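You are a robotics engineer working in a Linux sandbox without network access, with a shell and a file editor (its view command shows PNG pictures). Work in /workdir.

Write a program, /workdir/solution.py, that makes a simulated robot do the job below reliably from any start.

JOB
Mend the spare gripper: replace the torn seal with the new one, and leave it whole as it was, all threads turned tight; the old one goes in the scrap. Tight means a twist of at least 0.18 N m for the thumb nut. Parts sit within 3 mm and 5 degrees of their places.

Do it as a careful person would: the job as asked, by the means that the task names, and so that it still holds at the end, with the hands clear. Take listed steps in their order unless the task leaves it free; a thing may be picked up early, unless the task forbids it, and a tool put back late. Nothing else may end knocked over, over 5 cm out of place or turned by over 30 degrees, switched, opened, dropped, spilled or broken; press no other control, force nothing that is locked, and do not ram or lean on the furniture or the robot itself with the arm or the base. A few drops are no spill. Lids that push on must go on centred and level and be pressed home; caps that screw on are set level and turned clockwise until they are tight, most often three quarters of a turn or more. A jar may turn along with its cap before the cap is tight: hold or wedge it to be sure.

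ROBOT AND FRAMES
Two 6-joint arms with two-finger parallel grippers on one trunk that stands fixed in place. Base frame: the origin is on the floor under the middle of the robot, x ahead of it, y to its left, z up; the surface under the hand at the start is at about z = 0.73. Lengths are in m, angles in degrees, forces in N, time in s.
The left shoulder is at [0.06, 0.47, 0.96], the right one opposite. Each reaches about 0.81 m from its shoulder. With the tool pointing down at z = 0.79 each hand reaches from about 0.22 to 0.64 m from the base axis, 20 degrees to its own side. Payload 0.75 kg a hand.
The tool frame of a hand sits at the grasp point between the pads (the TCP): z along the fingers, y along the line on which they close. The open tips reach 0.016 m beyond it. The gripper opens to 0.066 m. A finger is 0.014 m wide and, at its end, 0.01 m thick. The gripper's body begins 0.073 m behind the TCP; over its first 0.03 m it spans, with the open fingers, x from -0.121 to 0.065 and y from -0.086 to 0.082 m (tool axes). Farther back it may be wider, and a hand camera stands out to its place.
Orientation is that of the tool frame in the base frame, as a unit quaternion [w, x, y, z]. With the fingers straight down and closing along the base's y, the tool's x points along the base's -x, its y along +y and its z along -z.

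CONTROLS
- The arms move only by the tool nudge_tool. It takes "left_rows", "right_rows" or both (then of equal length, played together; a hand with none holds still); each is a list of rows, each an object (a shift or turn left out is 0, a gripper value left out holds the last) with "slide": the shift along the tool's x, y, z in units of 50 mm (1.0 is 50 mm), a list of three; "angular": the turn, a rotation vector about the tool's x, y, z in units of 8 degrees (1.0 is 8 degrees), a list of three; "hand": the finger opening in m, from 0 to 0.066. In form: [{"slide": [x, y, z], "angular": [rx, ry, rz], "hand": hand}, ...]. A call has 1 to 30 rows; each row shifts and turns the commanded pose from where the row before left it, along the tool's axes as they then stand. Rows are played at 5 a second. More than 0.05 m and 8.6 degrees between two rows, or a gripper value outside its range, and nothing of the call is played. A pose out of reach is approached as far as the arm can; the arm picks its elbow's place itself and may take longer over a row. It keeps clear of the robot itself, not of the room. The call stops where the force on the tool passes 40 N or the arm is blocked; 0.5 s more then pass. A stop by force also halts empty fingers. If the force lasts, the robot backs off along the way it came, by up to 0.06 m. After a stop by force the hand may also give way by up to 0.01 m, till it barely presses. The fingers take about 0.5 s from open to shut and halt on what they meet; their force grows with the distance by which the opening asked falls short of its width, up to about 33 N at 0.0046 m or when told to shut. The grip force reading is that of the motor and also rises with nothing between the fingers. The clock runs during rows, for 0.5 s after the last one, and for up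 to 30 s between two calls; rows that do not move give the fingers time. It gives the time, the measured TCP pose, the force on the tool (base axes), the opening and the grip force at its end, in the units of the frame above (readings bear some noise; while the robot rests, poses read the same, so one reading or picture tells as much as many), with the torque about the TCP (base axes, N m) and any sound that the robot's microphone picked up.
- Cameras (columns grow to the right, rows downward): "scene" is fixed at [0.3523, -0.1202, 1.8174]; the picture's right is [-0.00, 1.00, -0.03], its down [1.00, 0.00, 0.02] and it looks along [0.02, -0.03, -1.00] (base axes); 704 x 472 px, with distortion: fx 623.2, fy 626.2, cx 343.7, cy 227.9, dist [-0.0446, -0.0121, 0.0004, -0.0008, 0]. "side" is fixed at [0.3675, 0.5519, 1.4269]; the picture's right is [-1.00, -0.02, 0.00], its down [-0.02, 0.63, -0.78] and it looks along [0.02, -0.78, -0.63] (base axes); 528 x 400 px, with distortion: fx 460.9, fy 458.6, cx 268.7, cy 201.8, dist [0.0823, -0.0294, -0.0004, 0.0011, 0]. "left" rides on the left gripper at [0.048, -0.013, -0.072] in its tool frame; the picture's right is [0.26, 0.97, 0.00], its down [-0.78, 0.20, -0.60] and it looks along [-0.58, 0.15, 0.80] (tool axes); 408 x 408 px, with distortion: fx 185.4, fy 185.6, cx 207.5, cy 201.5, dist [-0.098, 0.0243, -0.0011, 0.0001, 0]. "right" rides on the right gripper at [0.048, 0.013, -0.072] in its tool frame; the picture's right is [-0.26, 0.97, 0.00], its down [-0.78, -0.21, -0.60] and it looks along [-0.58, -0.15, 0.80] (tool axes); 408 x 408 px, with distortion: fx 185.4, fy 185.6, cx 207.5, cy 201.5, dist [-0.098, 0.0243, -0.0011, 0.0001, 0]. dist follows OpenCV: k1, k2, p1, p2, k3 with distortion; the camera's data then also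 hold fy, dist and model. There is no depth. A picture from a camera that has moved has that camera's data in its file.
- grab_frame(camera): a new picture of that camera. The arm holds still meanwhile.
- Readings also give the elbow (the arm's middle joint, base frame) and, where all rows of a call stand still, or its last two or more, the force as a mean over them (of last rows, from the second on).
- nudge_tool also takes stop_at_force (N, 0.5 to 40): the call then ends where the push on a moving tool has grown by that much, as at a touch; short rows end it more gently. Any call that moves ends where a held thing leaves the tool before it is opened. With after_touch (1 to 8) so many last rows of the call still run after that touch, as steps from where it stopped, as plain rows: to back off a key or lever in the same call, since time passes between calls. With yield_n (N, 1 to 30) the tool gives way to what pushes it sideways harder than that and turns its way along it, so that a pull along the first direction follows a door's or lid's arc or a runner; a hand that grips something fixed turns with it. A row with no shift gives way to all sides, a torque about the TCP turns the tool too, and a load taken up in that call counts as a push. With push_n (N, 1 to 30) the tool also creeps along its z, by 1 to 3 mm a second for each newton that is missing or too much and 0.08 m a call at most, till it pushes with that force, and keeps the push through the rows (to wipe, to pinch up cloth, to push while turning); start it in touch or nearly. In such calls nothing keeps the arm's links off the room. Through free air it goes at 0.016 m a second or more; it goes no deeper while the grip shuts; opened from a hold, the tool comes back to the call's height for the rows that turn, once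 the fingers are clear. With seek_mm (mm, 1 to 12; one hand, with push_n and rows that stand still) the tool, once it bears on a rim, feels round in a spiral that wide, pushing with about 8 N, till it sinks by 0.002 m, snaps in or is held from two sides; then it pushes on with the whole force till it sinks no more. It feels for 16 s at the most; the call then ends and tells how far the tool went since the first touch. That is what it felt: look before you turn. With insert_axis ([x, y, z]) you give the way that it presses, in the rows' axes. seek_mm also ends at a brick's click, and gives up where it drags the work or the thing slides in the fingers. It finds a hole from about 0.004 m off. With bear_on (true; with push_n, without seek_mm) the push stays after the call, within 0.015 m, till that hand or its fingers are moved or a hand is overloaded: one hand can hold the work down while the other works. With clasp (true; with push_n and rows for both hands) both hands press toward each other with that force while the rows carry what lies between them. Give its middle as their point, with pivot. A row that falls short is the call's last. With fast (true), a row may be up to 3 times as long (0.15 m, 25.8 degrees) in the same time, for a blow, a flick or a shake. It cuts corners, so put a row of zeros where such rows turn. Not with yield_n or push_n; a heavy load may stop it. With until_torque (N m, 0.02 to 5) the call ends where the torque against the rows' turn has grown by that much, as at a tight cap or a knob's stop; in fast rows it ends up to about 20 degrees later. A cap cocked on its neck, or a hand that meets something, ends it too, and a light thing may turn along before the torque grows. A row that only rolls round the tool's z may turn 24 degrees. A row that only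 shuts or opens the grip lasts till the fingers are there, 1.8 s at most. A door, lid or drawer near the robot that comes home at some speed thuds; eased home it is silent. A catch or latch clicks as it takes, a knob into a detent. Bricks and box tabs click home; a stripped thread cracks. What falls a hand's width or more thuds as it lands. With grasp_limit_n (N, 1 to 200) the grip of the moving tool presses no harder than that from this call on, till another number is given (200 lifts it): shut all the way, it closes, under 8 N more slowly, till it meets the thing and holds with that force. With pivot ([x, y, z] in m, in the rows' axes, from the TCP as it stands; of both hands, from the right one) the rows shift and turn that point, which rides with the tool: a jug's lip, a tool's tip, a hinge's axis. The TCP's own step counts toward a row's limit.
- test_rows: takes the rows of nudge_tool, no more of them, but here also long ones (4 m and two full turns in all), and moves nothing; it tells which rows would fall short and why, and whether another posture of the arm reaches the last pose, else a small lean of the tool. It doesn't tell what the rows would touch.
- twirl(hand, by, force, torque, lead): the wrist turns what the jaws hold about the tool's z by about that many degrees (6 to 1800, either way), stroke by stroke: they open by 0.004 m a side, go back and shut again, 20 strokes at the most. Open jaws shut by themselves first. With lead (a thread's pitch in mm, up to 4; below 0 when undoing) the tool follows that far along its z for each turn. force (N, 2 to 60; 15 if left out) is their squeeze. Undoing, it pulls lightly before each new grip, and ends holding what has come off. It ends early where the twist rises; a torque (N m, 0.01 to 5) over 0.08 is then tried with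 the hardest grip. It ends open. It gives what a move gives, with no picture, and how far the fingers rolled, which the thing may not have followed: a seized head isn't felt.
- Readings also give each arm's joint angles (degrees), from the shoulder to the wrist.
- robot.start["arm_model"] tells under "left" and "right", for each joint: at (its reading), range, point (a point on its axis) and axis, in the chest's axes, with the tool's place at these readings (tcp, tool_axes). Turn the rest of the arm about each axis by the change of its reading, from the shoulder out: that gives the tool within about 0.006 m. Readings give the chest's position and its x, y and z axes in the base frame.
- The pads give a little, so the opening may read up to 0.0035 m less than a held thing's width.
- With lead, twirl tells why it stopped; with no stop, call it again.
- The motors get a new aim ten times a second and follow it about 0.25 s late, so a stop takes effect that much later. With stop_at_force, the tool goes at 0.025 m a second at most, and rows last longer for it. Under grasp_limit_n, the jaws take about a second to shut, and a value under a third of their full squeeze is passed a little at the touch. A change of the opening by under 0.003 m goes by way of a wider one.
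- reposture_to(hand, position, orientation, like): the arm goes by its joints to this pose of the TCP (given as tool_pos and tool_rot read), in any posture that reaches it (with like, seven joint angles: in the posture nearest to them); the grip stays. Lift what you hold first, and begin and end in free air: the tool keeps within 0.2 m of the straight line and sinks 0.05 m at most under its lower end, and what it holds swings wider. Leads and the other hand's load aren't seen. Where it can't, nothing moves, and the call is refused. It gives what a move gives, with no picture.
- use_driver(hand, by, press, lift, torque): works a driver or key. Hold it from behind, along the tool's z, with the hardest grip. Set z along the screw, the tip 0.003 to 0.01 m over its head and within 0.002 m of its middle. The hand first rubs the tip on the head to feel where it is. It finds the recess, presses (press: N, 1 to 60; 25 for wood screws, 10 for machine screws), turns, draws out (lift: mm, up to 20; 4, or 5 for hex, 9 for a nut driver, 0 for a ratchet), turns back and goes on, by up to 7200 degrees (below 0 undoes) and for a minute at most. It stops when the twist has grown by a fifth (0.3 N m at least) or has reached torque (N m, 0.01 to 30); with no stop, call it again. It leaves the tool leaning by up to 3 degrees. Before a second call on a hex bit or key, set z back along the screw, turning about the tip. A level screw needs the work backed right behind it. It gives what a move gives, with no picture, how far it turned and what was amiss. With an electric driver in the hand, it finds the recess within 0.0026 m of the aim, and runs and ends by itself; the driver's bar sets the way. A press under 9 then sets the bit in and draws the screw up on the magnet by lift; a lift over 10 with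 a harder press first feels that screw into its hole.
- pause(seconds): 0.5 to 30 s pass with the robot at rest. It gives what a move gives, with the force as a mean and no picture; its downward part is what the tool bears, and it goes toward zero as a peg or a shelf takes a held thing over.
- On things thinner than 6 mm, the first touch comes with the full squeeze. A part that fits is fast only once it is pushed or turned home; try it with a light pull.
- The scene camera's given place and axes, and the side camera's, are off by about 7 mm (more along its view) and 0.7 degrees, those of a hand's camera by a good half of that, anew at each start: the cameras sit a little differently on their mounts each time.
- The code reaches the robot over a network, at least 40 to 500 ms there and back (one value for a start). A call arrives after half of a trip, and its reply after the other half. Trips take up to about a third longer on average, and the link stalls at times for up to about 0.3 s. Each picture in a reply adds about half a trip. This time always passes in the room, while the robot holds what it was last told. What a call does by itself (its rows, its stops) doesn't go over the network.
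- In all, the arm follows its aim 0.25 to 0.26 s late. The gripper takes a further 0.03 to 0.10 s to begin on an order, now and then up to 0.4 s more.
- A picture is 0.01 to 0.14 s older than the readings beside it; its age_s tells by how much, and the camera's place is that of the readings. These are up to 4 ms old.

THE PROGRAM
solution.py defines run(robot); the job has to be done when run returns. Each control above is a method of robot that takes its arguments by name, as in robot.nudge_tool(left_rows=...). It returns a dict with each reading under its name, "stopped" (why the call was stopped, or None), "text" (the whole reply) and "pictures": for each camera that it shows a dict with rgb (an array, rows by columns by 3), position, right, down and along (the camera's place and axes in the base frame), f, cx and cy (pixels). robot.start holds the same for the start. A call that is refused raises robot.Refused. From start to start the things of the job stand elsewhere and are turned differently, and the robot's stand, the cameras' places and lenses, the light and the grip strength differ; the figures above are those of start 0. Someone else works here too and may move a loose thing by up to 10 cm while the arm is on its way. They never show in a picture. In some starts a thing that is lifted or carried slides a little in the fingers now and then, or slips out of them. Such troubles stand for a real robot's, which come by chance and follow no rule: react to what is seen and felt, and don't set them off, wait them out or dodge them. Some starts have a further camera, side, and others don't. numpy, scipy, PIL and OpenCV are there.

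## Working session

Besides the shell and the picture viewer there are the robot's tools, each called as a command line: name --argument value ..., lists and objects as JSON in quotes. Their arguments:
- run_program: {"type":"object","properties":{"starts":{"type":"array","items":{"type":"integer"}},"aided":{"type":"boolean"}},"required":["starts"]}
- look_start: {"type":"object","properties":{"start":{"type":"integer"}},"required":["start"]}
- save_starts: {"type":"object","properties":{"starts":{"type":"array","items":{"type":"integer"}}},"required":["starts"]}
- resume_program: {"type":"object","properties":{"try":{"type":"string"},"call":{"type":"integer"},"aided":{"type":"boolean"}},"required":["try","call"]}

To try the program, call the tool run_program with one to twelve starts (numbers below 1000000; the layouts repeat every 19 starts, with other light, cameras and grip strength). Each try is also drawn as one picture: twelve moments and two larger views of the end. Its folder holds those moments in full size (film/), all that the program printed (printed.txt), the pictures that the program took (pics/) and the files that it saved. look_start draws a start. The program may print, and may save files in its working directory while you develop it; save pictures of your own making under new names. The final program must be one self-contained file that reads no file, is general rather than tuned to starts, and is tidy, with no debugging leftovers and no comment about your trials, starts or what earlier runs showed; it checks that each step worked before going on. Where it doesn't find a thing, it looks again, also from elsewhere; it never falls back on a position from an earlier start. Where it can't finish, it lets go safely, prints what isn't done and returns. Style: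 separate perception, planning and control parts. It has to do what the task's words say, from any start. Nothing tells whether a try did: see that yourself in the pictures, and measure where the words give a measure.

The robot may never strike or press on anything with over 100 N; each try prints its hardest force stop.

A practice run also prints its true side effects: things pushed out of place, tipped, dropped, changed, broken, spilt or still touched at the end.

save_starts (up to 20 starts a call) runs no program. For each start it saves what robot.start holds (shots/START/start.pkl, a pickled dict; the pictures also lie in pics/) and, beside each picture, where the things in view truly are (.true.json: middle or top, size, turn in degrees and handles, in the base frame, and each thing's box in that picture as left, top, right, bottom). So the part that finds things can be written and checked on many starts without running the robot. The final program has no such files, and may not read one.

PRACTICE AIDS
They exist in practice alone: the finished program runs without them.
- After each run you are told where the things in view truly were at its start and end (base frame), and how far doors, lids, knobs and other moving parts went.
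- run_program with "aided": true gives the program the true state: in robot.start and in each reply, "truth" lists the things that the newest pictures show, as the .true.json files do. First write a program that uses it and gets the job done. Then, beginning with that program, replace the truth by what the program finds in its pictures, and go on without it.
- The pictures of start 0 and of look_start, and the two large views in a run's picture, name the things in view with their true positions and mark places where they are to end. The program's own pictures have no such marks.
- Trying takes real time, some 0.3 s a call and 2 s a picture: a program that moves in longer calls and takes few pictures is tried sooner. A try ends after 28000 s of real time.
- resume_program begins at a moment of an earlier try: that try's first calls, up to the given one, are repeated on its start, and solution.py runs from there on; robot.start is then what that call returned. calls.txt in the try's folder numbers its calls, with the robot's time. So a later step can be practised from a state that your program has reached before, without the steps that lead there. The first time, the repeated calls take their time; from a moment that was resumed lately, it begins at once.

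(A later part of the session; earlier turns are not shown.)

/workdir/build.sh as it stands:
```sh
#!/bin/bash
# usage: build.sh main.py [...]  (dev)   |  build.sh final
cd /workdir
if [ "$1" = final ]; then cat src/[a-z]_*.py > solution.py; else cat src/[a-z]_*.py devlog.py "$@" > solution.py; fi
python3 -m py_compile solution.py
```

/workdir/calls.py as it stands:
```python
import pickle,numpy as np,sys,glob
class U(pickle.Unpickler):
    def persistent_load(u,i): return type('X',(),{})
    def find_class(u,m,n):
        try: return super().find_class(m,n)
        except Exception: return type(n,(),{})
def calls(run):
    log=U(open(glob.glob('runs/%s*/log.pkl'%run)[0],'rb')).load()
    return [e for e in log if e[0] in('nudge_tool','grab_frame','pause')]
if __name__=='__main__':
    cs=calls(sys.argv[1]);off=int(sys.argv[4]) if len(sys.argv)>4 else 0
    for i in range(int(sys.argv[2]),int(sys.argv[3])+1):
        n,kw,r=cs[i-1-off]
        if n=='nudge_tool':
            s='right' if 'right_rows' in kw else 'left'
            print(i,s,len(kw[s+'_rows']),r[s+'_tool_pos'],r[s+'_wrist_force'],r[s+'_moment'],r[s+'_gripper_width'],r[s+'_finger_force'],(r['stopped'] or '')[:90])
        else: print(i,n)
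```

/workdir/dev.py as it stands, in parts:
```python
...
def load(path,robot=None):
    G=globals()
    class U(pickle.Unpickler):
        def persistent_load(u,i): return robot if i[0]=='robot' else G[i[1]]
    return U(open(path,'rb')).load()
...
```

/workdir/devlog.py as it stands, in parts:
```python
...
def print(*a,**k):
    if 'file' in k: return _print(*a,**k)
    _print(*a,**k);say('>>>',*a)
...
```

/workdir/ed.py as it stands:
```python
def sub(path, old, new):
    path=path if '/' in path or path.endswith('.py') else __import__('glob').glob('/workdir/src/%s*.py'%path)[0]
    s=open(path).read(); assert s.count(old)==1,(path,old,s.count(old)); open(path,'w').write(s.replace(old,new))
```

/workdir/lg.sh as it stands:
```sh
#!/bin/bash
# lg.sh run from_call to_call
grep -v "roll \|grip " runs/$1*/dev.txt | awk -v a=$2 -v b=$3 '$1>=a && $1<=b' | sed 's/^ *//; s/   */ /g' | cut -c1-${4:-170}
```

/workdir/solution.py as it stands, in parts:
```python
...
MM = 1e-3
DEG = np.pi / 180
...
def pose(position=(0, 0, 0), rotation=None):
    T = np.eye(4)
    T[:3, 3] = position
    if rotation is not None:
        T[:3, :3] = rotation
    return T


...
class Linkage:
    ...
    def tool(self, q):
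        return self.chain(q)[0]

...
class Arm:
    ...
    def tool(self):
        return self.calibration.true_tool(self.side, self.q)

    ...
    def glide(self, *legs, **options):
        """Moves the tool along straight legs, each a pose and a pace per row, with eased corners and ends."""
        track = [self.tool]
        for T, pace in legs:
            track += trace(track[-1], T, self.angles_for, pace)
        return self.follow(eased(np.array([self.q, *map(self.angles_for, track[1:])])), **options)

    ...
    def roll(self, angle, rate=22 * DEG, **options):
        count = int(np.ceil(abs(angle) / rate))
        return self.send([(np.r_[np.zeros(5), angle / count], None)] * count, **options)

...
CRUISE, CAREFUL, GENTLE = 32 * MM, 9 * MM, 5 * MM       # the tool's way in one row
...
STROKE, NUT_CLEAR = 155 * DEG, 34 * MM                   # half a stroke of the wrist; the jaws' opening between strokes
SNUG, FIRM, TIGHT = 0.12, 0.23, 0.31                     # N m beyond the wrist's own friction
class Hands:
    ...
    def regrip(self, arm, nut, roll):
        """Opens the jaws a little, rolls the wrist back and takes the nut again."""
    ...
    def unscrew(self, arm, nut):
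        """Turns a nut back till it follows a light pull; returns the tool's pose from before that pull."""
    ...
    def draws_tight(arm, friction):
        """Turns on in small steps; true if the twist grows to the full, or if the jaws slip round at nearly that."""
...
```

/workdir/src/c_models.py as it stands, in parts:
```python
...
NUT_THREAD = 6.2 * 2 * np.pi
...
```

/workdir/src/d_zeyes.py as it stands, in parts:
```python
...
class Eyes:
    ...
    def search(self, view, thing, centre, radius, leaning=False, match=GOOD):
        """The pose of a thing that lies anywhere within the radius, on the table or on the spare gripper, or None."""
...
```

```bash
cd /workdir; ./lg.sh 024_start16 195 290 170; grep -n "def roll" -A32 src/g_arm.py; grep -n "def twist" -A8 src/g_arm.py;  grep -n "def relax" -A16 src/g_arm.py
```

```text
195 551 went right (411.0 -133.9 184.7 yaw 92 lean 0) miss [-2.01 0.3 -0.43] F [-2.4 -2.3 -3.7]
196 551 hold p27 True m0.83/n325 [0.1 0.3 0.3 | -0.1 -0.7 -0.1] true-bel [ 3.26 -5.99 2.67] tilt 0
196 551 stand p27 right False innov [0.0 0.0 0.0 | 0.0 0.0 0.0] 0.0s
198 556 settle True 1 miss [0.2 -0.5 -0.8 | -0.0 -0.1 0.1]
199 559 sink 6.8 tool (413.0 -135.6 161.0 yaw 92 lean 1) part (412.7 -124.6 144.1 yaw 1 tilt 0) F [-1.8 -2.9 -3.5] w 55.8
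200 565 stir 3.2 tool (411.8 -133.6 157.5 yaw 92 lean 1) part (411.3 -122.7 140.6 yaw 2 tilt 0) F [-0.4 -0.9 -3.3] w 55.8
203 570 settle False 3 miss [-0.8 0.6 -0.5 | -0.8 -0.4 0.4]
204 572 sink 7.1 tool (411.6 -134.4 152.3 yaw 92 lean 1) part (411.1 -123.8 135.2 yaw 2 tilt 1) F [-0.9 -1.2 -3. ] w 55.8
205 575 let go (411.7 -122.9 119.7 yaw 2 tilt 0) F [-0.3 0.4 4.8]
208 580 stand p28 right True m0.90/n433 innov [0.2 -0.1 0.1 | 0.0 0.1 -0.2] 0.1s
208 580 locate p28 cover plate (412.8 -123.5 119.2 yaw 2 tilt 0) m0.92/n320 [0.0 0.1 0.1 | 0.0 0.0 0.1] true-bel [ 2.25 -5.48 2.31] tilt 0
208 580 CHECKPOINT 08
208 580 BRING thumb nut seat
208 580 plan right final cost 0.05 from (389.8 -439.6 -2.9 yaw -0 tilt 0) tool (389.8 -439.6 13.6 yaw -15 lean 0) to (411.1 -60.7 134.3 yaw 136 tilt 0) tool (411.1 -60.7 
209 586 went right (389.1 -441.6 58.2 yaw -15 lean 0) miss [-0.76 -1.92 -0.9 ] F [-2.5 -0.1 0. ]
210 586 locate p29 thumb nut (390.0 -441.1 -2.9 yaw 0 tilt 0) m0.95/n44 [0.2 -1.5 0.0 | 0.0 0.0 0.2] true-bel [-3.04 -4.91 2.93] tilt 0
214 599 went right (408.9 -59.6 179.1 yaw 47 lean 0) miss [-1.3 2.1 1.1] F [-1.4 -2. -1.8]
215 599 hold p30 True m1.00/n41 [0.3 1.1 2.0 | 0.0 0.0 0.0] true-bel [ 4.12 -5.88 0.33] tilt 0
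215 599 stand p30 right True m0.75/n531 innov [-0.2 -0.5 -0.4 | 0.4 -0.0 -0.0] 0.2s
217 605 settle True 1 miss [-0.2 -0.0 -1.5 | 0.2 -0.2 0.0]
218 607 sink 6.1 tool (411.6 -60.7 155.7 yaw 47 lean 1) part (411.7 -60.1 141.3 yaw 137 tilt 1) F [-0.9 -1.2 0.4] w 25.1
219 613 stir 6.8 tool (409.8 -61.7 150.4 yaw 47 lean 0) part (409.8 -61.2 135.9 yaw 137 tilt 0) F [1.3 1.5 1.9] w 25.1
219 613 let go (409.8 -61.2 135.9 yaw 137 tilt 0) F [1.3 1.5 1.9]
222 617 stand p31 right True m0.77/n618 innov [-0.6 0.1 0.3 | 0.1 -0.1 0.1] 0.2s
222 617 locate p31 thumb nut (411.6 -60.8 134.4 yaw 0 tilt 0) m0.86/n44 [0.1 -0.6 0.0 | 0.0 0.0 -1.5] true-bel [ 2.36 -6.24 2.62] tilt 0
222 617 plan right final cost 0.05 from (411.5 -60.2 134.4 yaw 1 tilt 0) tool (411.5 -60.2 150.9 yaw -89 lean 0) to (411.5 -60.2 134.4 yaw 1 tilt 0) tool (411.5 -60.2 150
223 624 went right (411.5 -60.7 197.0 yaw -88 lean 0) miss [ 0. -0.51 0.61] F [2.2 2.2 0.1]
224 624 stand p32 right True m0.76/n485 innov [0.3 0.0 0.7 | -0.4 -0.2 -0.1] 0.2s
224 624 locate p32 thumb nut (411.0 -60.6 134.4 yaw 0 tilt 0) m0.93/n44 [-0.4 -0.2 0.0 | 0.0 0.0 -1.5] true-bel [ 3.04 -6.43 2.56] tilt 0
227 632 settle True 1 miss [0.3 -1.1 -0.4 | -0.1 -0.1 0.0]
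244 685 settle True 1 miss [-0.5 -0.7 -1.4 | 0.5 -0.6 0.0]
257 728 ! stopped in row 14 (right hand): the torque grew by the amount asked; the commanded pose is now the measured one None
262 736 ! stopped in row 15 (right hand): the torque grew by the amount asked; the commanded pose is now the measured one None
274 751 stand p33 right True m0.73/n339 innov [0.2 1.1 -1.0 | -0.1 -0.1 0.2] 0.2s
274 751 CHECKPOINT 09
274 751 BRING thumb nut seat
274 751 plan right final cost 0.06 from (322.4 -430.7 -2.7 yaw -0 tilt 0) tool (322.4 -430.7 13.8 yaw -75 lean 0) to (414.7 -186.3 134.5 yaw 47 tilt 0) tool (414.7 -186.3
275 757 went right (325.0 -430.2 59.1 yaw -74 lean 0) miss [ 2.59 0.48 -0.25] F [ 1.5 -0.9 -1.1]
276 757 locate p34 thumb nut (321.3 -431.0 -2.7 yaw 0 tilt 0) m0.95/n44 [-1.1 -0.4 0.0 | 0.0 0.0 0.0] true-bel [-3.26 -4.96 2.67] tilt 0
280 768 went right (416.7 -189.1 180.6 yaw -44 lean 0) miss [ 1.09 -1.86 1.91] F [-1.6 -0.5 -0.9]
281 768 hold p35 True m0.90/n41 [0.3 0.1 2.4 | 0.0 0.0 0.0] true-bel [ 0.1 -7.16 0.82] tilt 0
281 768 stand p35 right True m0.94/n287 innov [0.6 -0.9 0.8 | 0.1 -0.2 -0.3] 0.1s
283 774 settle True 1 miss [0.1 0.5 0.3 | -0.2 -0.0 0.1]
284 776 sink 7.8 tool (415.7 -187.0 154.0 yaw -43 lean 0) part (414.8 -185.9 139.5 yaw 47 tilt 0) F [-1.7 -0.8 3.4] w 24.7
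285 782 stir 5.4 tool (414.6 -187.2 150.4 yaw -43 lean 1) part (413.6 -186.1 136.0 yaw 47 tilt 1) F [0.1 0.3 2. ] w 24.8
285 782 let go (413.6 -186.1 136.0 yaw 47 tilt 1) F [0.1 0.3 2. ]
288 787 stand p36 right True m0.90/n355 innov [-0.0 0.1 -0.3 | 0.0 -0.0 -0.0] 0.1s
288 787 locate p36 thumb nut (414.7 -187.0 133.9 yaw 0 tilt 0) m0.95/n44 [-0.2 -0.7 0.0 | 0.0 0.0 -1.4] true-bel [-0.67 -6.04 3.12] tilt 0
288 787 plan right final cost 0.02 from (414.8 -186.2 133.9 yaw 1 tilt 0) tool (414.8 -186.2 150.4 yaw -89 lean 0) to (414.8 -186.2 133.9 yaw 1 tilt 0) tool (414.8 -186.2
289 791 went right (414.7 -186.4 195.7 yaw -89 lean 0) miss [-0.11 -0.17 -0.18] F [ 1. 1.7 -0.3]
290 791 stand p37 right True m0.91/n323 innov [0.1 -0.6 -0.2 | -0.0 -0.2 0.2] 0.1s
290 791 locate p37 thumb nut (414.6 -186.7 133.8 yaw 0 tilt 0) m0.93/n44 [-0.3 -0.5 0.0 | 0.0 0.0 -1.4] true-bel [-0.64 -6.3 3.16] tilt 0
175:    def roll(self, angle, rate=22 * DEG, **options):
176-        count = int(np.ceil(abs(angle) / rate))
177-        return self.send([(np.r_[np.zeros(5), angle / count], None)] * count, **options)
178-
179-    def lever(self, point):
180-        """How a point of the tool moves, and the tool turns, with each joint."""
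181-        return self.linkage.jacobian(self.q, apply(reading_pose(self.reply, self.side), point))
182-
183-    def settle(self, T, point=(0, 0, 0), across=1.0 * MM, height=1.5 * MM, spin=1.0 * DEG, tries=3, free=True):
184-        """Brings a point of the tool to where it is with the tool at T, by the shoulder and the wrist if they can."""
185-        for left in range(tries, -1, -1):
186-            now = self.tool
187-            miss = np.r_[apply(T, point) - apply(now, point), rotvec(T[:3, :3] @ now[:3, :3].T)]
188-            sideways, askew = np.linalg.norm(miss[:2]), np.linalg.norm(miss[3:5]) > 1.6 * DEG
189-            if sideways < across and abs(miss[2]) < height and abs(miss[5]) < spin and not askew:
190-                return True
191-            if not left:
192-                return False
193-            change = self.angles_for(T) - self.q
194-            if not askew and sideways < 3 * MM and abs(miss[2]) < 6 * MM:
195-                used = [True, True, abs(miss[2]) > 0.8 * height, abs(miss[5]) > 0.6 * spin]
196-                joints, axes = np.array([3, 4, 1, 5])[used], np.array([0, 1, 2, 5])[used]
197-                change = np.zeros(6)
198-                change[joints] = np.linalg.lstsq(self.lever(point)[np.ix_(axes, joints)], miss[axes], rcond=None)[0]
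199-            if self.follow([self.q + change], free=free):
200-                return False
201-
202-    def lifted(self, T, height):
203-        """The pose from which the shoulder alone lowers the tool by that height to T."""
204-        q = self.angles_for(T)
205-        q[1] += height / self.linkage.jacobian(q)[2, 1]
206-        return self.calibration.true_tool(self.side, q)
207-
100:    def twist(self):
101-        """The torque that resists a clockwise roll."""
102-        return -reading_pose(self.reply, self.side)[:3, 2] @ self.reply[self.side + "_moment"]
103-
104-    def angles_for(self, T):
105-        return self.calibration.angles_for(self.side, T)
106-
107-    def look(self):
108-        return View(self, self.robot.grab_frame(camera=self.side)["pictures"][self.side])
162:    def relax(self, opening=None):
163-        """Takes the push off the hand where it stands, and then sets the jaws."""
164-        rows = self.rows_to([self.friction.aim(self.q)])
165-        self.send(rows if opening is None else [*rows, (np.zeros(6), opening), (np.zeros(6), None)])
166-
167-    def grip(self, opening):
168-        """Sets the jaws, a little higher up if their tips catch on what is under them; returns how wide they stand."""
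169-        for _ in range(3):
170-            if not self.send([(np.zeros(6), opening), (np.zeros(6), None)]):
171-                return self.width
172-            self.sink(-1.5 * MM)
173-        raise Trouble(f"the {self.side} jaws are blocked")
174-
175-    def roll(self, angle, rate=22 * DEG, **options):
176-        count = int(np.ceil(abs(angle) / rate))
177-        return self.send([(np.r_[np.zeros(5), angle / count], None)] * count, **options)
178-
```

```bash
cd /workdir; cat > t42.py <<'E'
import re,glob,sys,numpy as np
from calls import U
rows=[]
for d in sorted(glob.glob('runs/039_start*'))+sorted(glob.glob('runs/032_start*'))+sorted(glob.glob('runs/03[34]_start*')):
    L=open(d+'/dev.txt').read().split('\n')
    log=[e for e in U(open(d+'/log.pkl','rb')).load() if e[0] in('nudge_tool','grab_frame','pause')]
    seat=None;tot=0;last=None;tw=[]
    def flush():
        global tot,tw
        if tot and tw:
            n,t,z=max(tw,key=lambda x:x[1]);r=log[n-1][2]
            s='right' if 'right_rows' in log[n-1][1] else 'left'
            rows.append((z-seat-16,d[5:],tot/360,t,len(tw),np.hypot(*r[s+'_moment'][:2])))
        tot=0;tw=[]
    for l in L:
        m=re.search(r'locate p\d+ thumb nut \(\S+ \S+ (1[23]\d\.\d)',l)
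        if m: flush();seat=float(m[1])-6.2
        m=re.search(r'roll (-?\d+) q5 (-?\d+) twist (-?[\d.]+) \(\S+ \S+ (\S+)',l)
        if not m: continue
        a,q,t,z=int(m[1]),int(m[2]),float(m[3]),float(m[4]);n=int(l.split()[0])
        if a>0:
            if not tot: pq=-155
            if q<pq-20: pq=-155
            tot+=q-pq;pq=q
            if a<=3: tw.append((n,t,z))
    flush()
for r in sorted(rows): print('tips %.1f mm over plate  %s  %.2f turns twist %.2f steps %d tilt moment %.2f'%r)
E
python3 t42.py
```

```text
tips 1.6 mm over plate  032_start107  6.10 turns twist 0.36 steps 9 tilt moment 0.55
tips 1.6 mm over plate  034_start25  6.11 turns twist 0.37 steps 9 tilt moment 0.09
tips 2.0 mm over plate  033_start3  6.13 turns twist 0.38 steps 7 tilt moment 0.06
tips 2.0 mm over plate  039_start116  5.47 turns twist 0.42 steps 5 tilt moment 0.61
tips 2.4 mm over plate  032_start108  6.30 turns twist 0.41 steps 7 tilt moment 0.43
tips 2.7 mm over plate  039_start120  6.14 turns twist 0.38 steps 7 tilt moment 0.45
tips 2.8 mm over plate  034_start55  6.15 turns twist 0.34 steps 9 tilt moment 0.07
tips 2.9 mm over plate  039_start120  6.09 turns twist 0.36 steps 8 tilt moment 0.27
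tips 3.0 mm over plate  039_start112  6.09 turns twist 0.42 steps 4 tilt moment 0.07
tips 3.0 mm over plate  039_start122  6.13 turns twist 0.41 steps 5 tilt moment 0.26
tips 3.3 mm over plate  032_start107  6.12 turns twist 0.40 steps 4 tilt moment 0.18
tips 3.5 mm over plate  034_start27  6.28 turns twist 0.39 steps 8 tilt moment 0.22
tips 3.5 mm over plate  032_start109  6.24 turns twist 0.27 steps 6 tilt moment 0.30
tips 3.8 mm over plate  032_start111  6.11 turns twist 0.34 steps 5 tilt moment 0.19
tips 3.9 mm over plate  033_start8  6.07 turns twist 0.38 steps 4 tilt moment 0.26
tips 3.9 mm over plate  039_start122  6.14 turns twist 0.37 steps 12 tilt moment 0.43
tips 3.9 mm over plate  039_start118  6.17 turns twist 0.41 steps 8 tilt moment 0.16
tips 4.0 mm over plate  039_start115  6.07 turns twist 0.36 steps 3 tilt moment 0.38
tips 4.1 mm over plate  032_start100  6.20 turns twist 0.35 steps 6 tilt moment 0.30
tips 4.3 mm over plate  039_start121  6.13 turns twist 0.39 steps 5 tilt moment 0.27
tips 4.3 mm over plate  039_start114  6.28 turns twist 0.40 steps 8 tilt moment 0.41
tips 4.5 mm over plate  033_start15  6.09 turns twist 0.38 steps 4 tilt moment 0.33
tips 4.5 mm over plate  033_start8  6.12 turns twist 0.36 steps 5 tilt moment 0.03
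tips 4.7 mm over plate  034_start25  6.12 turns twist 0.39 steps 6 tilt moment 0.13
tips 4.9 mm over plate  032_start111  6.16 turns twist 0.34 steps 9 tilt moment 0.09
tips 5.3 mm over plate  039_start114  6.10 turns twist 0.37 steps 5 tilt moment 0.12
tips 5.3 mm over plate  034_start27  6.12 turns twist 0.35 steps 4 tilt moment 0.16
tips 5.5 mm over plate  033_start15  6.23 turns twist 0.31 steps 9 tilt moment 0.12
tips 5.5 mm over plate  039_start117  6.07 turns twist 0.37 steps 2 tilt moment 0.14
tips 5.8 mm over plate  039_start113  6.09 turns twist 0.36 steps 3 tilt moment 0.12
tips 5.9 mm over plate  032_start110  6.14 turns twist 0.39 steps 5 tilt moment 0.13
tips 5.9 mm over plate  032_start108  6.14 turns twist 0.36 steps 6 tilt moment 0.06
tips 6.0 mm over plate  039_start117  6.09 turns twist 0.39 steps 5 tilt moment 0.04
tips 6.2 mm over plate  032_start104  6.14 turns twist 0.41 steps 7 tilt moment 0.23
tips 6.3 mm over plate  032_start106  6.05 turns twist 0.36 steps 3 tilt moment 0.13
tips 6.3 mm over plate  039_start112  6.16 turns twist 0.33 steps 6 tilt moment 0.12
tips 6.4 mm over plate  034_start33  6.13 turns twist 0.40 steps 6 tilt moment 0.23
tips 6.5 mm over plate  032_start110  6.09 turns twist 0.40 steps 6 tilt moment 0.28
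tips 6.5 mm over plate  034_start55  6.13 turns twist 0.38 steps 6 tilt moment 0.12
tips 6.7 mm over plate  033_start13  6.10 turns twist 0.41 steps 5 tilt moment 0.06
tips 7.0 mm over plate  034_start30  6.12 turns twist 0.33 steps 7 tilt moment 0.17
tips 7.0 mm over plate  039_start118  6.12 turns twist 0.40 steps 7 tilt moment 0.15
tips 7.0 mm over plate  039_start121  6.14 turns twist 0.35 steps 4 tilt moment 0.12
tips 7.1 mm over plate  032_start102  6.12 turns twist 0.35 steps 9 tilt moment 0.19
tips 7.1 mm over plate  034_start33  6.18 turns twist 0.35 steps 5 tilt moment 0.11
tips 7.2 mm over plate  033_start13  6.13 turns twist 0.40 steps 7 tilt moment 0.29
tips 7.2 mm over plate  034_start30  6.08 turns twist 0.38 steps 5 tilt moment 0.16
tips 7.2 mm over plate  039_start115  6.12 turns twist 0.36 steps 6 tilt moment 0.09
tips 7.3 mm over plate  032_start106  6.10 turns twist 0.36 steps 5 tilt moment 0.11
tips 7.4 mm over plate  032_start103  6.09 turns twist 0.32 steps 7 tilt moment 0.04
tips 7.7 mm over plate  034_start20  6.20 turns twist 0.35 steps 7 tilt moment 0.14
tips 7.7 mm over plate  039_start119  6.13 turns twist 0.31 steps 8 tilt moment 0.15
tips 7.9 mm over plate  032_start101  6.16 turns twist 0.28 steps 8 tilt moment 0.17
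tips 8.0 mm over plate  033_start5  6.16 turns twist 0.32 steps 8 tilt moment 0.10
tips 8.3 mm over plate  033_start5  6.30 turns twist 0.35 steps 5 tilt moment 0.14
tips 8.3 mm over plate  034_start20  6.19 turns twist 0.39 steps 11 tilt moment 0.20
tips 8.5 mm over plate  032_start102  6.18 turns twist 0.32 steps 7 tilt moment 0.22
tips 8.5 mm over plate  032_start104  6.12 turns twist 0.33 steps 8 tilt moment 0.14
tips 8.6 mm over plate  039_start123  6.12 turns twist 0.37 steps 6 tilt moment 0.14
tips 8.8 mm over plate  032_start105  6.09 turns twist 0.37 steps 4 tilt moment 0.13
tips 8.9 mm over plate  039_start123  6.13 turns twist 0.41 steps 11 tilt moment 0.16
tips 9.1 mm over plate  032_start109  6.09 turns twist 0.37 steps 4 tilt moment 0.08
tips 9.3 mm over plate  032_start101  6.23 turns twist 0.33 steps 9 tilt moment 0.05
tips 9.5 mm over plate  032_start103  6.33 turns twist 0.36 steps 8 tilt moment 0.04
tips 9.7 mm over plate  039_start116  6.12 turns twist 0.35 steps 5 tilt moment 0.18
tips 9.8 mm over plate  033_start3  6.12 turns twist 0.34 steps 6 tilt moment 0.13
tips 9.8 mm over plate  039_start113  6.14 turns twist 0.35 steps 3 tilt moment 0.20
tips 9.9 mm over plate  039_start119  6.15 turns twist 0.41 steps 6 tilt moment 0.11
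tips 10.6 mm over plate  032_start105  6.20 turns twist 0.30 steps 9 tilt moment 0.11
tips 11.7 mm over plate  032_start100  6.12 turns twist 0.36 steps 6 tilt moment 0.09
```

```bash
cd /workdir; cp -r src tmp/src_040; cp solution.py tmp/solution_040.py; cat > e23.py <<'E'
from ed import sub
sub('h_skills','''SNUG, FIRM, TIGHT''','''NUT_GRIP = 23 * MM                                       # the tool over a nut's seat, with its tips clear of the plate
SNUG, FIRM, TIGHT''')
sub('h_skills','''        over = (self.bench.stand @ nut.seat)[:3, 3]
        T = arm.tool
        T[:3, 3] = *over[:2], np.clip(T[2, 3], over[2] + 20 * MM, over[2] + 24 * MM)
''','''        T = pose((self.bench.stand @ nut.seat)[:3, 3] + (0, 0, NUT_GRIP), arm.tool[:3, :3])
''')
sub('h_skills','''        """Turns a nut on till it is tight; one that binds too soon is turned back and started anew."""
        idle = []
        for _ in range(20):
            self.regrip(arm, nut, -STROKE)
            while arm.q[5] < STROKE - 15 * DEG:
                before = arm.q[5]
                stopped = arm.roll(min(STROKE - before, 200 * DEG), 8 * DEG, until_torque=SNUG)
                nut.turned += arm.q[5] - before
                if not stopped:
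                    idle.append(arm.twist)
                elif self.draws_tight(arm, np.clip(np.median(idle), 0.03, 0.1) if idle else 0.1):
                    if nut.turned < 0.7 * NUT_THREAD:
                        arm.glide((self.unscrew(arm, nut), GENTLE), free=False)
                    return
''','''        """Turns a nut on till it is tight and stays so under a new grip, since jaws that rub somewhere feel like a
        tight nut too. One that binds too soon is turned back, to be started anew."""
        idle, bound = [], False
        for count in range(50):
            if not count or bound or arm.q[5] > STROKE - 15 * DEG:
                self.regrip(arm, nut, -STROKE)
            before, (angle, rate) = arm.q[5], (45, 3) if bound else (200, 8)
            stopped = arm.roll(min(STROKE - before, angle * DEG), rate * DEG, until_torque=SNUG)
            nut.turned += arm.q[5] - before
            if not stopped:
                idle.append(arm.twist)
            tight = stopped and self.draws_tight(arm, np.clip(np.median(idle), 0.03, 0.1) if idle else 0.1)
            if tight and bound:
                if nut.turned < 0.7 * NUT_THREAD:
                    arm.glide((self.unscrew(arm, nut), GENTLE), free=False)
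                return
            bound = tight
''')
E
python3 e23.py; ./build.sh; grep -n "alike" src/*.py; sed -n 60,175p src/c_models.py
```

```text
src/c_models.py:129:        self.alike = [turn(z=2 * np.pi * k / symmetry) for k in range(symmetry)]
src/d_world.py:97:        miss = min(np.linalg.norm(apply(off @ alike, kind.hull) - kind.hull, axis=1).max() for alike in kind.alike)
src/f_planning.py:188:        for alike in thing.kind.alike if thing.kind is NUT else [np.eye(4)]:
src/f_planning.py:189:            T = place @ alike @ grasp.T
src/f_planning.py:200:            hold = Hold(thing, grasp, inv(T) @ place @ alike)
src/f_planning.py:255:    return [(0.0, bench.stand @ bench.seat_of(thing) @ alike) for alike in thing.kind.alike]
src/f_planning.py:261:              bench.where(bench.tray) @ shift(x * MM, y * MM, TRAY_FLOOR) @ TORN_SEAL.resting((0, tilt)) @ alike)
src/f_planning.py:263:             for alike in TORN_SEAL.alike]
src/h_skills.py:151:        seat = min((bench.seat_of(thing) @ alike for alike in thing.kind.alike),


def slab_shape(half, thick, look, hole_look):
    """A cover plate or a seal, with two slots and two holes."""
    shape = Shape()
    if look == ANY:
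        shape.block(-half, half, 0, thick, edges="t")
    else:
        shape.block(-half, half, 0, thick, look=look, outline_only=True)
    for end in (1, -1):
        shape.opening((0, end * 26.95 * MM, thick), 7.7 * MM, 17.1 * MM, look=hole_look, pitch=1.5 * MM)
        shape.circle((0, end * STUD_Y, thick), 4.1 * MM, 1, hole=True, look=hole_look, count=20)
    return shape.done()


def stand_shape():
    """The foot and the body of the spare gripper."""
    shape = Shape()
    shape.block(mm(-50.5, -70.5), mm(50.5, 70.5), 0, 5.4 * MM, edges="tb", look=NAVY, outline_only=True)
    shape.block(mm(-23.5, -74.6), mm(23.5, 74.6), BODY_UNDER, BODY_TOP - 2 * MM, outline_only=True)
    for end in (1, -1):
        post = np.array([0, end * POST_Y])
        shape.block(post - POST_HALF, post + POST_HALF, BODY_TOP, POST_TOP, edges="t", pitch=1.5 * MM)
        shape.circle((0, end * STUD_Y, STUD_TOP - 1.3 * MM), STUD_RADIUS, 1, outline_only=True, count=12)
        shape.cylinder((0, end * STUD_Y), STUD_RADIUS, BODY_TOP, STUD_TOP - 1.3 * MM)
        shape.solid(box(12 * MM, 11 * MM, 0, 5 * MM, (0, end * 82 * MM)))
    shape.cylinder((0, 0), 31 * MM, 5 * MM, 22 * MM)
    shape.cylinder((0, 0), 24 * MM, 22 * MM, 53 * MM)
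    return shape.done()


def tray_shape():
    shape = Shape()
    shape.block(mm(-60, -105), mm(60, 105), 0, 30 * MM, edges="tb", look=RED, outline_only=True, pitch=4 * MM)
    return shape.done()


def is_blue(lab):
    return lab[..., 2] < -26


def is_olive(lab):
    return (lab[..., 2] > 11) & (lab[..., 1] < 0)


def is_brass(lab):
    """Brass, also where a highlight bleaches it."""
    return ((lab[..., 2] > 15) & (np.abs(lab[..., 1] - 4) < 14)) | ((lab[..., 0] > 92) & (lab[..., 2] > 3))


def is_red(lab):
    return lab[..., 1] > 22


def is_pale(lab):
    return (np.hypot(lab[..., 1], lab[..., 2]) < 15) & (lab[..., 0] > 22)


class Kind:
    """A sort of thing: its shape, the colour that a share of some points on it shows, its symmetry and the ways in
    which it can lie."""

    def __init__(self, shape, colour, skin, symmetry, share=0.5, falls=(), leans=(), body=None):
        self.shape, self.colour, self.skin, self.symmetry, self.share = shape, colour, skin, symmetry, share
        self.body = body or shape.corners
        self.hull = np.concatenate(self.body)
        self.middle = (self.hull.min(0) + self.hull.max(0)) / 2
        self.radius = np.linalg.norm((self.hull - self.middle)[:, :2], axis=1).max()
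        self.slab = self.radius > 0.05
        self.alike = [turn(z=2 * np.pi * k / symmetry) for k in range(symmetry)]
        self.rests = [self.resting(angles) for angles in [(0, 0), *falls]]
        self.leans = [self.resting(angles) for angles in leans]

    def resting(self, angles):
        """The pose that is turned so about x and y, has its middle over the origin and touches the ground."""
        T = turn(*np.array(angles) * DEG)
        return shift(*-apply(T, self.middle)[:2], -apply(T, self.hull)[:, 2].min()) @ T

    def turned(self, rest):
        """The rest at each turn about the upright that looks different, in steps fine enough for a sweep."""
        period = 2 * np.pi / (self.symmetry if abs(rest[2, 2]) > 0.999 else 1)
        stride = min(15 * DEG, 9 * MM / np.linalg.norm(apply(rest, self.hull)[:, :2], axis=1).max())
        return [turn(z=yaw) @ rest for yaw in np.arange(-period / 2, period / 2, stride)]


SLAB_LEANS = [(14, 0), (28, 0), (45, 0), (62, 0), (0, 25), (0, 50), (0, 75), (12, 25), (12, -25)]
SLAB_SKIN = lattice(mm(-18, 18), mm(-66, -44, -22, 0, 22, 44, 66), [PLATE_THICK])
PLATE = Kind(slab_shape(mm(27.8, 77.7), PLATE_THICK, ANY, DARK), is_pale, SLAB_SKIN, 2, leans=SLAB_LEANS)
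NEW_SEAL = Kind(slab_shape(mm(27, 77), SEAL_THICK, BLUE, YELLOW), is_blue, SLAB_SKIN, 2, leans=SLAB_LEANS)
TORN_SEAL = Kind(slab_shape(mm(27, 77), SEAL_THICK, YELLOW, ANY), is_olive, SLAB_SKIN, 2, leans=SLAB_LEANS)
NUT = Kind(nut_shape(), is_brass, lattice(mm(-6, 6), mm(-6, 6), mm(7, 13)), 24, falls=[(90, 0), (180, 0)],
           leans=[(155, 0), (25, 0)])
NUT_REVERSED = shift(z=NUT_HIGH + NUT_COLLAR) @ FLIP
FINGER_SKIN = np.r_[lattice(mm(-10, 10), mm(-8, 0, 8), mm(7, 19)), lattice(mm(-6, 0, 6), mm(-9, -6), mm(77))]
FINGER = Kind(finger_shape(), is_pale, FINGER_SKIN, 1, share=0.15,
              falls=[(0, 90), (0, -90), (87, 0), (-107, 0)], leans=[(25, 0), (-25, 0), (0, 25), (0, -25)])
TRAY = Kind(tray_shape(), is_red, lattice(mm(-50, -25, 0, 25, 50), mm(*range(-90, 91, 30)), [TRAY_FLOOR]), 2,
            body=[box(1.5 * MM, 105 * MM, 0, 30 * MM, mm(x, 0)) for x in (-58.5, 58.5)] +
                 [box(60 * MM, 1.5 * MM, 0, 30 * MM, mm(0, y)) for y in (-103.5, 103.5)])
TRAY_BOTTOM = box(60 * MM, 105 * MM, 0, TRAY_FLOOR)
BLOCK = [box(17 * MM, 60 * MM, 0, BLOCK_HIGH)]
STAND = stand_shape()
```

```bash
cd /workdir; sed -n 1,175p src/d_world.py; grep -n "^def \|^class " src/f_planning.py
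```

```text
# ----------------------------------------------------------------------------
# Perception: what lies where on the bench
# ----------------------------------------------------------------------------

CELL = TopView.CELL
MAP_LOW, MAP_HIGH = np.array([0.1, -0.8]), np.array([0.8, 0.8])
MAP_SHAPE = tuple(np.ceil((MAP_HIGH - MAP_LOW) / CELL - 1e-6).astype(int))


def cells(points):
    """Rows and columns of the bench's map under the points."""
    index = np.round((points[..., :2] - MAP_LOW) / CELL).astype(int)
    return np.clip(index[..., 0], 0, MAP_SHAPE[0] - 1), np.clip(index[..., 1], 0, MAP_SHAPE[1] - 1)


def map_pixels(points):
    return ((points[:, :2] - MAP_LOW) / CELL)[:, ::-1]


def paint(image, pixels, value, margin):
    """Fills the hull of the pixels, grown by the margin."""
    angles = np.arange(8) * np.pi / 4
    grown = np.clip(pixels, -3000, 3000)[:, None] + margin / CELL * np.c_[np.cos(angles), np.sin(angles)]
    cv2.fillConvexPoly(image, cv2.convexHull(np.round(16 * grown.reshape(-1, 2)).astype(np.int32)), value, shift=4)


def covers(corners, point):
    """Whether a convex piece, seen from above, covers a point."""
    return cv2.pointPolygonTest(cv2.convexHull(np.float32(corners[:, :2])), tuple(point[:2]), False) >= 0


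class Thing:
    """A loose thing or a part of the spare gripper. `loose` is its pose in the spare gripper's frame, if it is
    known to lie off its seat."""

    def __init__(self, name, kind, seat=None, seated=False):
        self.name, self.kind, self.seat = name, kind, seat
        self.seated = self.fast = seated
        self.turned = NUT_THREAD * (kind is NUT)
        self.loose = self.last_seen = self.spot = None
        self.tried = []


class Bench:
    """The spare gripper, the loose things and the bare table between them."""

    def __init__(self, calibration):
        self.calibration = calibration
        ends = (1, -1)
        self.fingers = [Thing("finger", FINGER, upright((0, end * POST_Y, PLATE_TOP + MM), (end < 0) * np.pi), True)
                        for end in ends]
        self.nuts = [Thing("thumb nut", NUT, shift(0, end * STUD_Y, PLATE_TOP), True) for end in ends]
        self.plate = Thing("cover plate", PLATE, shift(z=BODY_TOP + SEAL_THICK), True)
        self.torn = Thing("torn seal", TORN_SEAL, shift(z=BODY_TOP), True)
        self.seal = Thing("new seal", NEW_SEAL, shift(z=BODY_TOP))
        self.tray = Thing("scrap tray", TRAY)
        self.things = [*self.fingers, *self.nuts, self.plate, self.torn, self.seal, self.tray]
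        self.block = None
        self.seen, self.plain, self.bare, self.inland = np.zeros((4, *MAP_SHAPE), bool)
        self.strange, self.spare_margins = np.zeros(MAP_SHAPE, np.float32), 2

    @property
    def stand(self):
        return self.calibration.stand()

    @property
    def level(self):
        return self.stand[2, 3]

    def seat_of(self, thing):
        """Where a part sits on the spare gripper; a nut that is not screwed down sits on the stud's tip."""
        return shift(z=NUT_TRAVEL * (thing.kind is NUT and not thing.fast)) @ thing.seat

    def where(self, thing):
        """A thing's pose in the base frame, or None if it is not known."""
        T = self.seat_of(thing) if thing.seated else thing.loose
        return None if T is None else self.stand @ T

    def note(self, thing, T):
        """Takes in where a thing was seen."""
        thing.seated = thing.seat is not None and self.sits(thing, T)
        T = shift(z=self.level - T[2, 3]) @ T if thing is self.tray else T
        thing.loose, thing.last_seen = None if thing.seated else inv(self.stand) @ T, T[:3, 3]
        thing.fast &= thing.seated
        if thing is self.seal and tilt_of(T) < 3 * DEG and abs(T[2, 3] - self.level - BLOCK_HIGH) < 6 * MM:
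            self.block = upright((*thing.loose[:2, 3], 0), yaw_of(thing.loose))

    def lose(self, thing, near):
        thing.seated = thing.fast = False
        thing.loose, thing.last_seen, thing.turned = None, near, 0.0

    def sits(self, thing, T):
        """Whether a part at this pose is on its seat."""
        off, kind = inv(self.stand @ self.seat_of(thing)) @ T, thing.kind
        miss = min(np.linalg.norm(apply(off @ alike, kind.hull) - kind.hull, axis=1).max() for alike in kind.alike)
        return miss < (5 if kind.slab else 8) * MM

    def taken(self, thing, T):
        """Whether a pose is that of the thing's twin, or lies deep in something that is not part of the job."""
        middle = apply(T, thing.kind.middle)
        twins = [self.where(other) for other in self.things if other.kind is thing.kind and other is not thing]
        return self.strange[cells(middle)] > 0.06 or any(
            np.linalg.norm(apply(twin, thing.kind.middle) - middle) < 18 * MM for twin in twins if twin is not None)

    def ground(self, point, without):
        """The level of whatever lies next under a point."""
        tray = [] if self.tray.loose is None else [apply(self.where(self.tray), TRAY_BOTTOM)]
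        return max([self.level] + [corners[:, 2].max() for corners in self.solids(without) + tray
                                   if corners[:, 2].max() < point[2] and covers(corners, point)])

    def height_of(self, thing):
        """How far a thing's lowest point is over the table."""
        return apply(self.where(thing), thing.kind.hull)[:, 2].min() - self.level

    def in_tray(self, thing):
        """The share of a thing's corners that lie within the tray's walls."""
        corners = apply(inv(self.where(self.tray)) @ self.where(thing), thing.kind.hull)
        return np.mean(np.all(np.abs(corners[:, :2]) < TRAY.hull.max(0)[:2] + 2 * MM, 1))

    def assembly(self, without=None):
        """The shape of the spare gripper as it is now."""
        shape = Shape().include(STAND)
        for thing in self.things:
            if thing.seated and thing is not without:
                shape.include(thing.kind.shape, self.seat_of(thing))
        return shape.done()

    def solids(self, without=None):
        """The corners, in the base frame, of each convex piece of what is known to stand on the table."""
        placed = [(self.stand, STAND.corners), (None if self.block is None else self.stand @ self.block, BLOCK)]
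        placed += [(self.where(thing), thing.kind.body) for thing in self.things if thing is not without]
        return [apply(T, corners) for T, body in placed if T is not None for corners in body]

    def outlines(self):
        return [*self.solids(), apply(self.where(self.tray), TRAY.hull)]

    def add_view(self, top):
        """Notes where a picture shows the bare table, and where it shows something that is not known."""
        light, colour = top.lab[..., 0], np.hypot(top.lab[..., 1], top.lab[..., 2])
        steep = np.sqrt(np.sum(top.dx ** 2 + top.dy ** 2, 2))
        near = top.valid & (top.grain < 4.5 * MM)
        known = np.zeros(MAP_SHAPE, np.uint8)
        for corners in self.outlines():
            paint(known, top.project(apply(inv(top.camera), corners)), 1, 12 * MM)
        robot = cv2.dilate(cv2.morphologyEx(np.uint8(light < 36), cv2.MORPH_OPEN, disc(3)), disc(5))
        plain = cv2.erode(np.uint8(near & (light > 40) & (colour < 9) & (steep < 1.6)), disc(2))
        _, labels, stats, _ = cv2.connectedComponentsWithStats(cv2.morphologyEx(plain, cv2.MORPH_OPEN, disc(7)))
        wide = stats[:, cv2.CC_STAT_AREA] * CELL ** 2 > 0.09 ** 2
        self.plain |= cv2.dilate(np.uint8(wide[labels] & (labels > 0)), disc(2)) > 0
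        self.seen |= cv2.erode(np.uint8(near), disc(3)).astype(bool) & (known == 0) & (robot == 0)
        labels = cv2.connectedComponents(np.uint8(self.plain | (known > 0)))[1]
        self.bare |= self.plain & (labels == np.bincount(labels[self.plain], minlength=1).argmax())

    def chart(self, tops):
        """Maps the table. Right beside the known things it is taken to be bare, though they hide or shade it."""
        for top in tops:
            self.add_view(top)
        self.strange = self.strange_heights()
        inland, beside = np.zeros((2, *MAP_SHAPE), np.uint8)
        if self.bare.any():
            paint(inland, np.argwhere(self.bare)[::7, ::-1], 1, 0)
        for corners in self.outlines():
            paint(beside, map_pixels(corners), 1, 35 * MM)
        self.inland = cv2.erode(inland, disc(15 * MM / CELL)) > 0
        self.bare |= self.inland & (beside > 0) & (self.strange == 0)

    def shun(self, point):
        """Nothing is to be put down near this point any more."""
        near = np.zeros(MAP_SHAPE, np.uint8)
        paint(near, map_pixels(point[None]), 1, 20 * MM)
        self.bare &= near == 0

    def pare(self):
20:def hand_points(opening):
31:def thing_points(kind):
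37:def loaded_points(arm, opening):
43:class Terrain:
76:class Grasp:
90:def lean_cost(lean):
95:def slab_grasps(kind):
103:def nut_grasps():
111:def finger_grasps():
131:class Hold:
138:class Plan:
146:def backed(T, distance):
150:def hover_height(hold):
155:def strain(arm, T):
161:def forearm_clear(arm, T, terrain):
167:def roll_of(arm, T):
171:def points_down(T):
176:def grasps_for(kind, rest):
181:def ready_grasps(kind, bound=np.inf):
185:def feasible_grasps(arm, thing, place, terrain, grasps):
207:def askew(hold, goal):
219:def best_goal(arm, hold, start, goals, terrain, bound=np.inf):
240:def plan_transfer(arm, thing, place, goals, terrain, grasps):
254:def seat_goals(bench, thing):
258:def tray_goals(bench):
267:def distance_to_lane(points, start, end):
273:def spot_costs(bench, thing, spots, near):
290:def table_goals(bench, thing, worker, arm, terrain, rest, near):
317:def plan_move(bench, arms, thing, destination):
339:def adjusted(bench, plan):
350:def reserve_spots(bench, worker, helper):
358:def way_out(arm, bench):
377:def inward(points):
383:def route(arm, goal, terrain, points, margin):
400:def viewpoint(arm, target, height, terrain, yaw=0.0):
412:def search_pattern(centre, stand):
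426:def home_of(arm):
```

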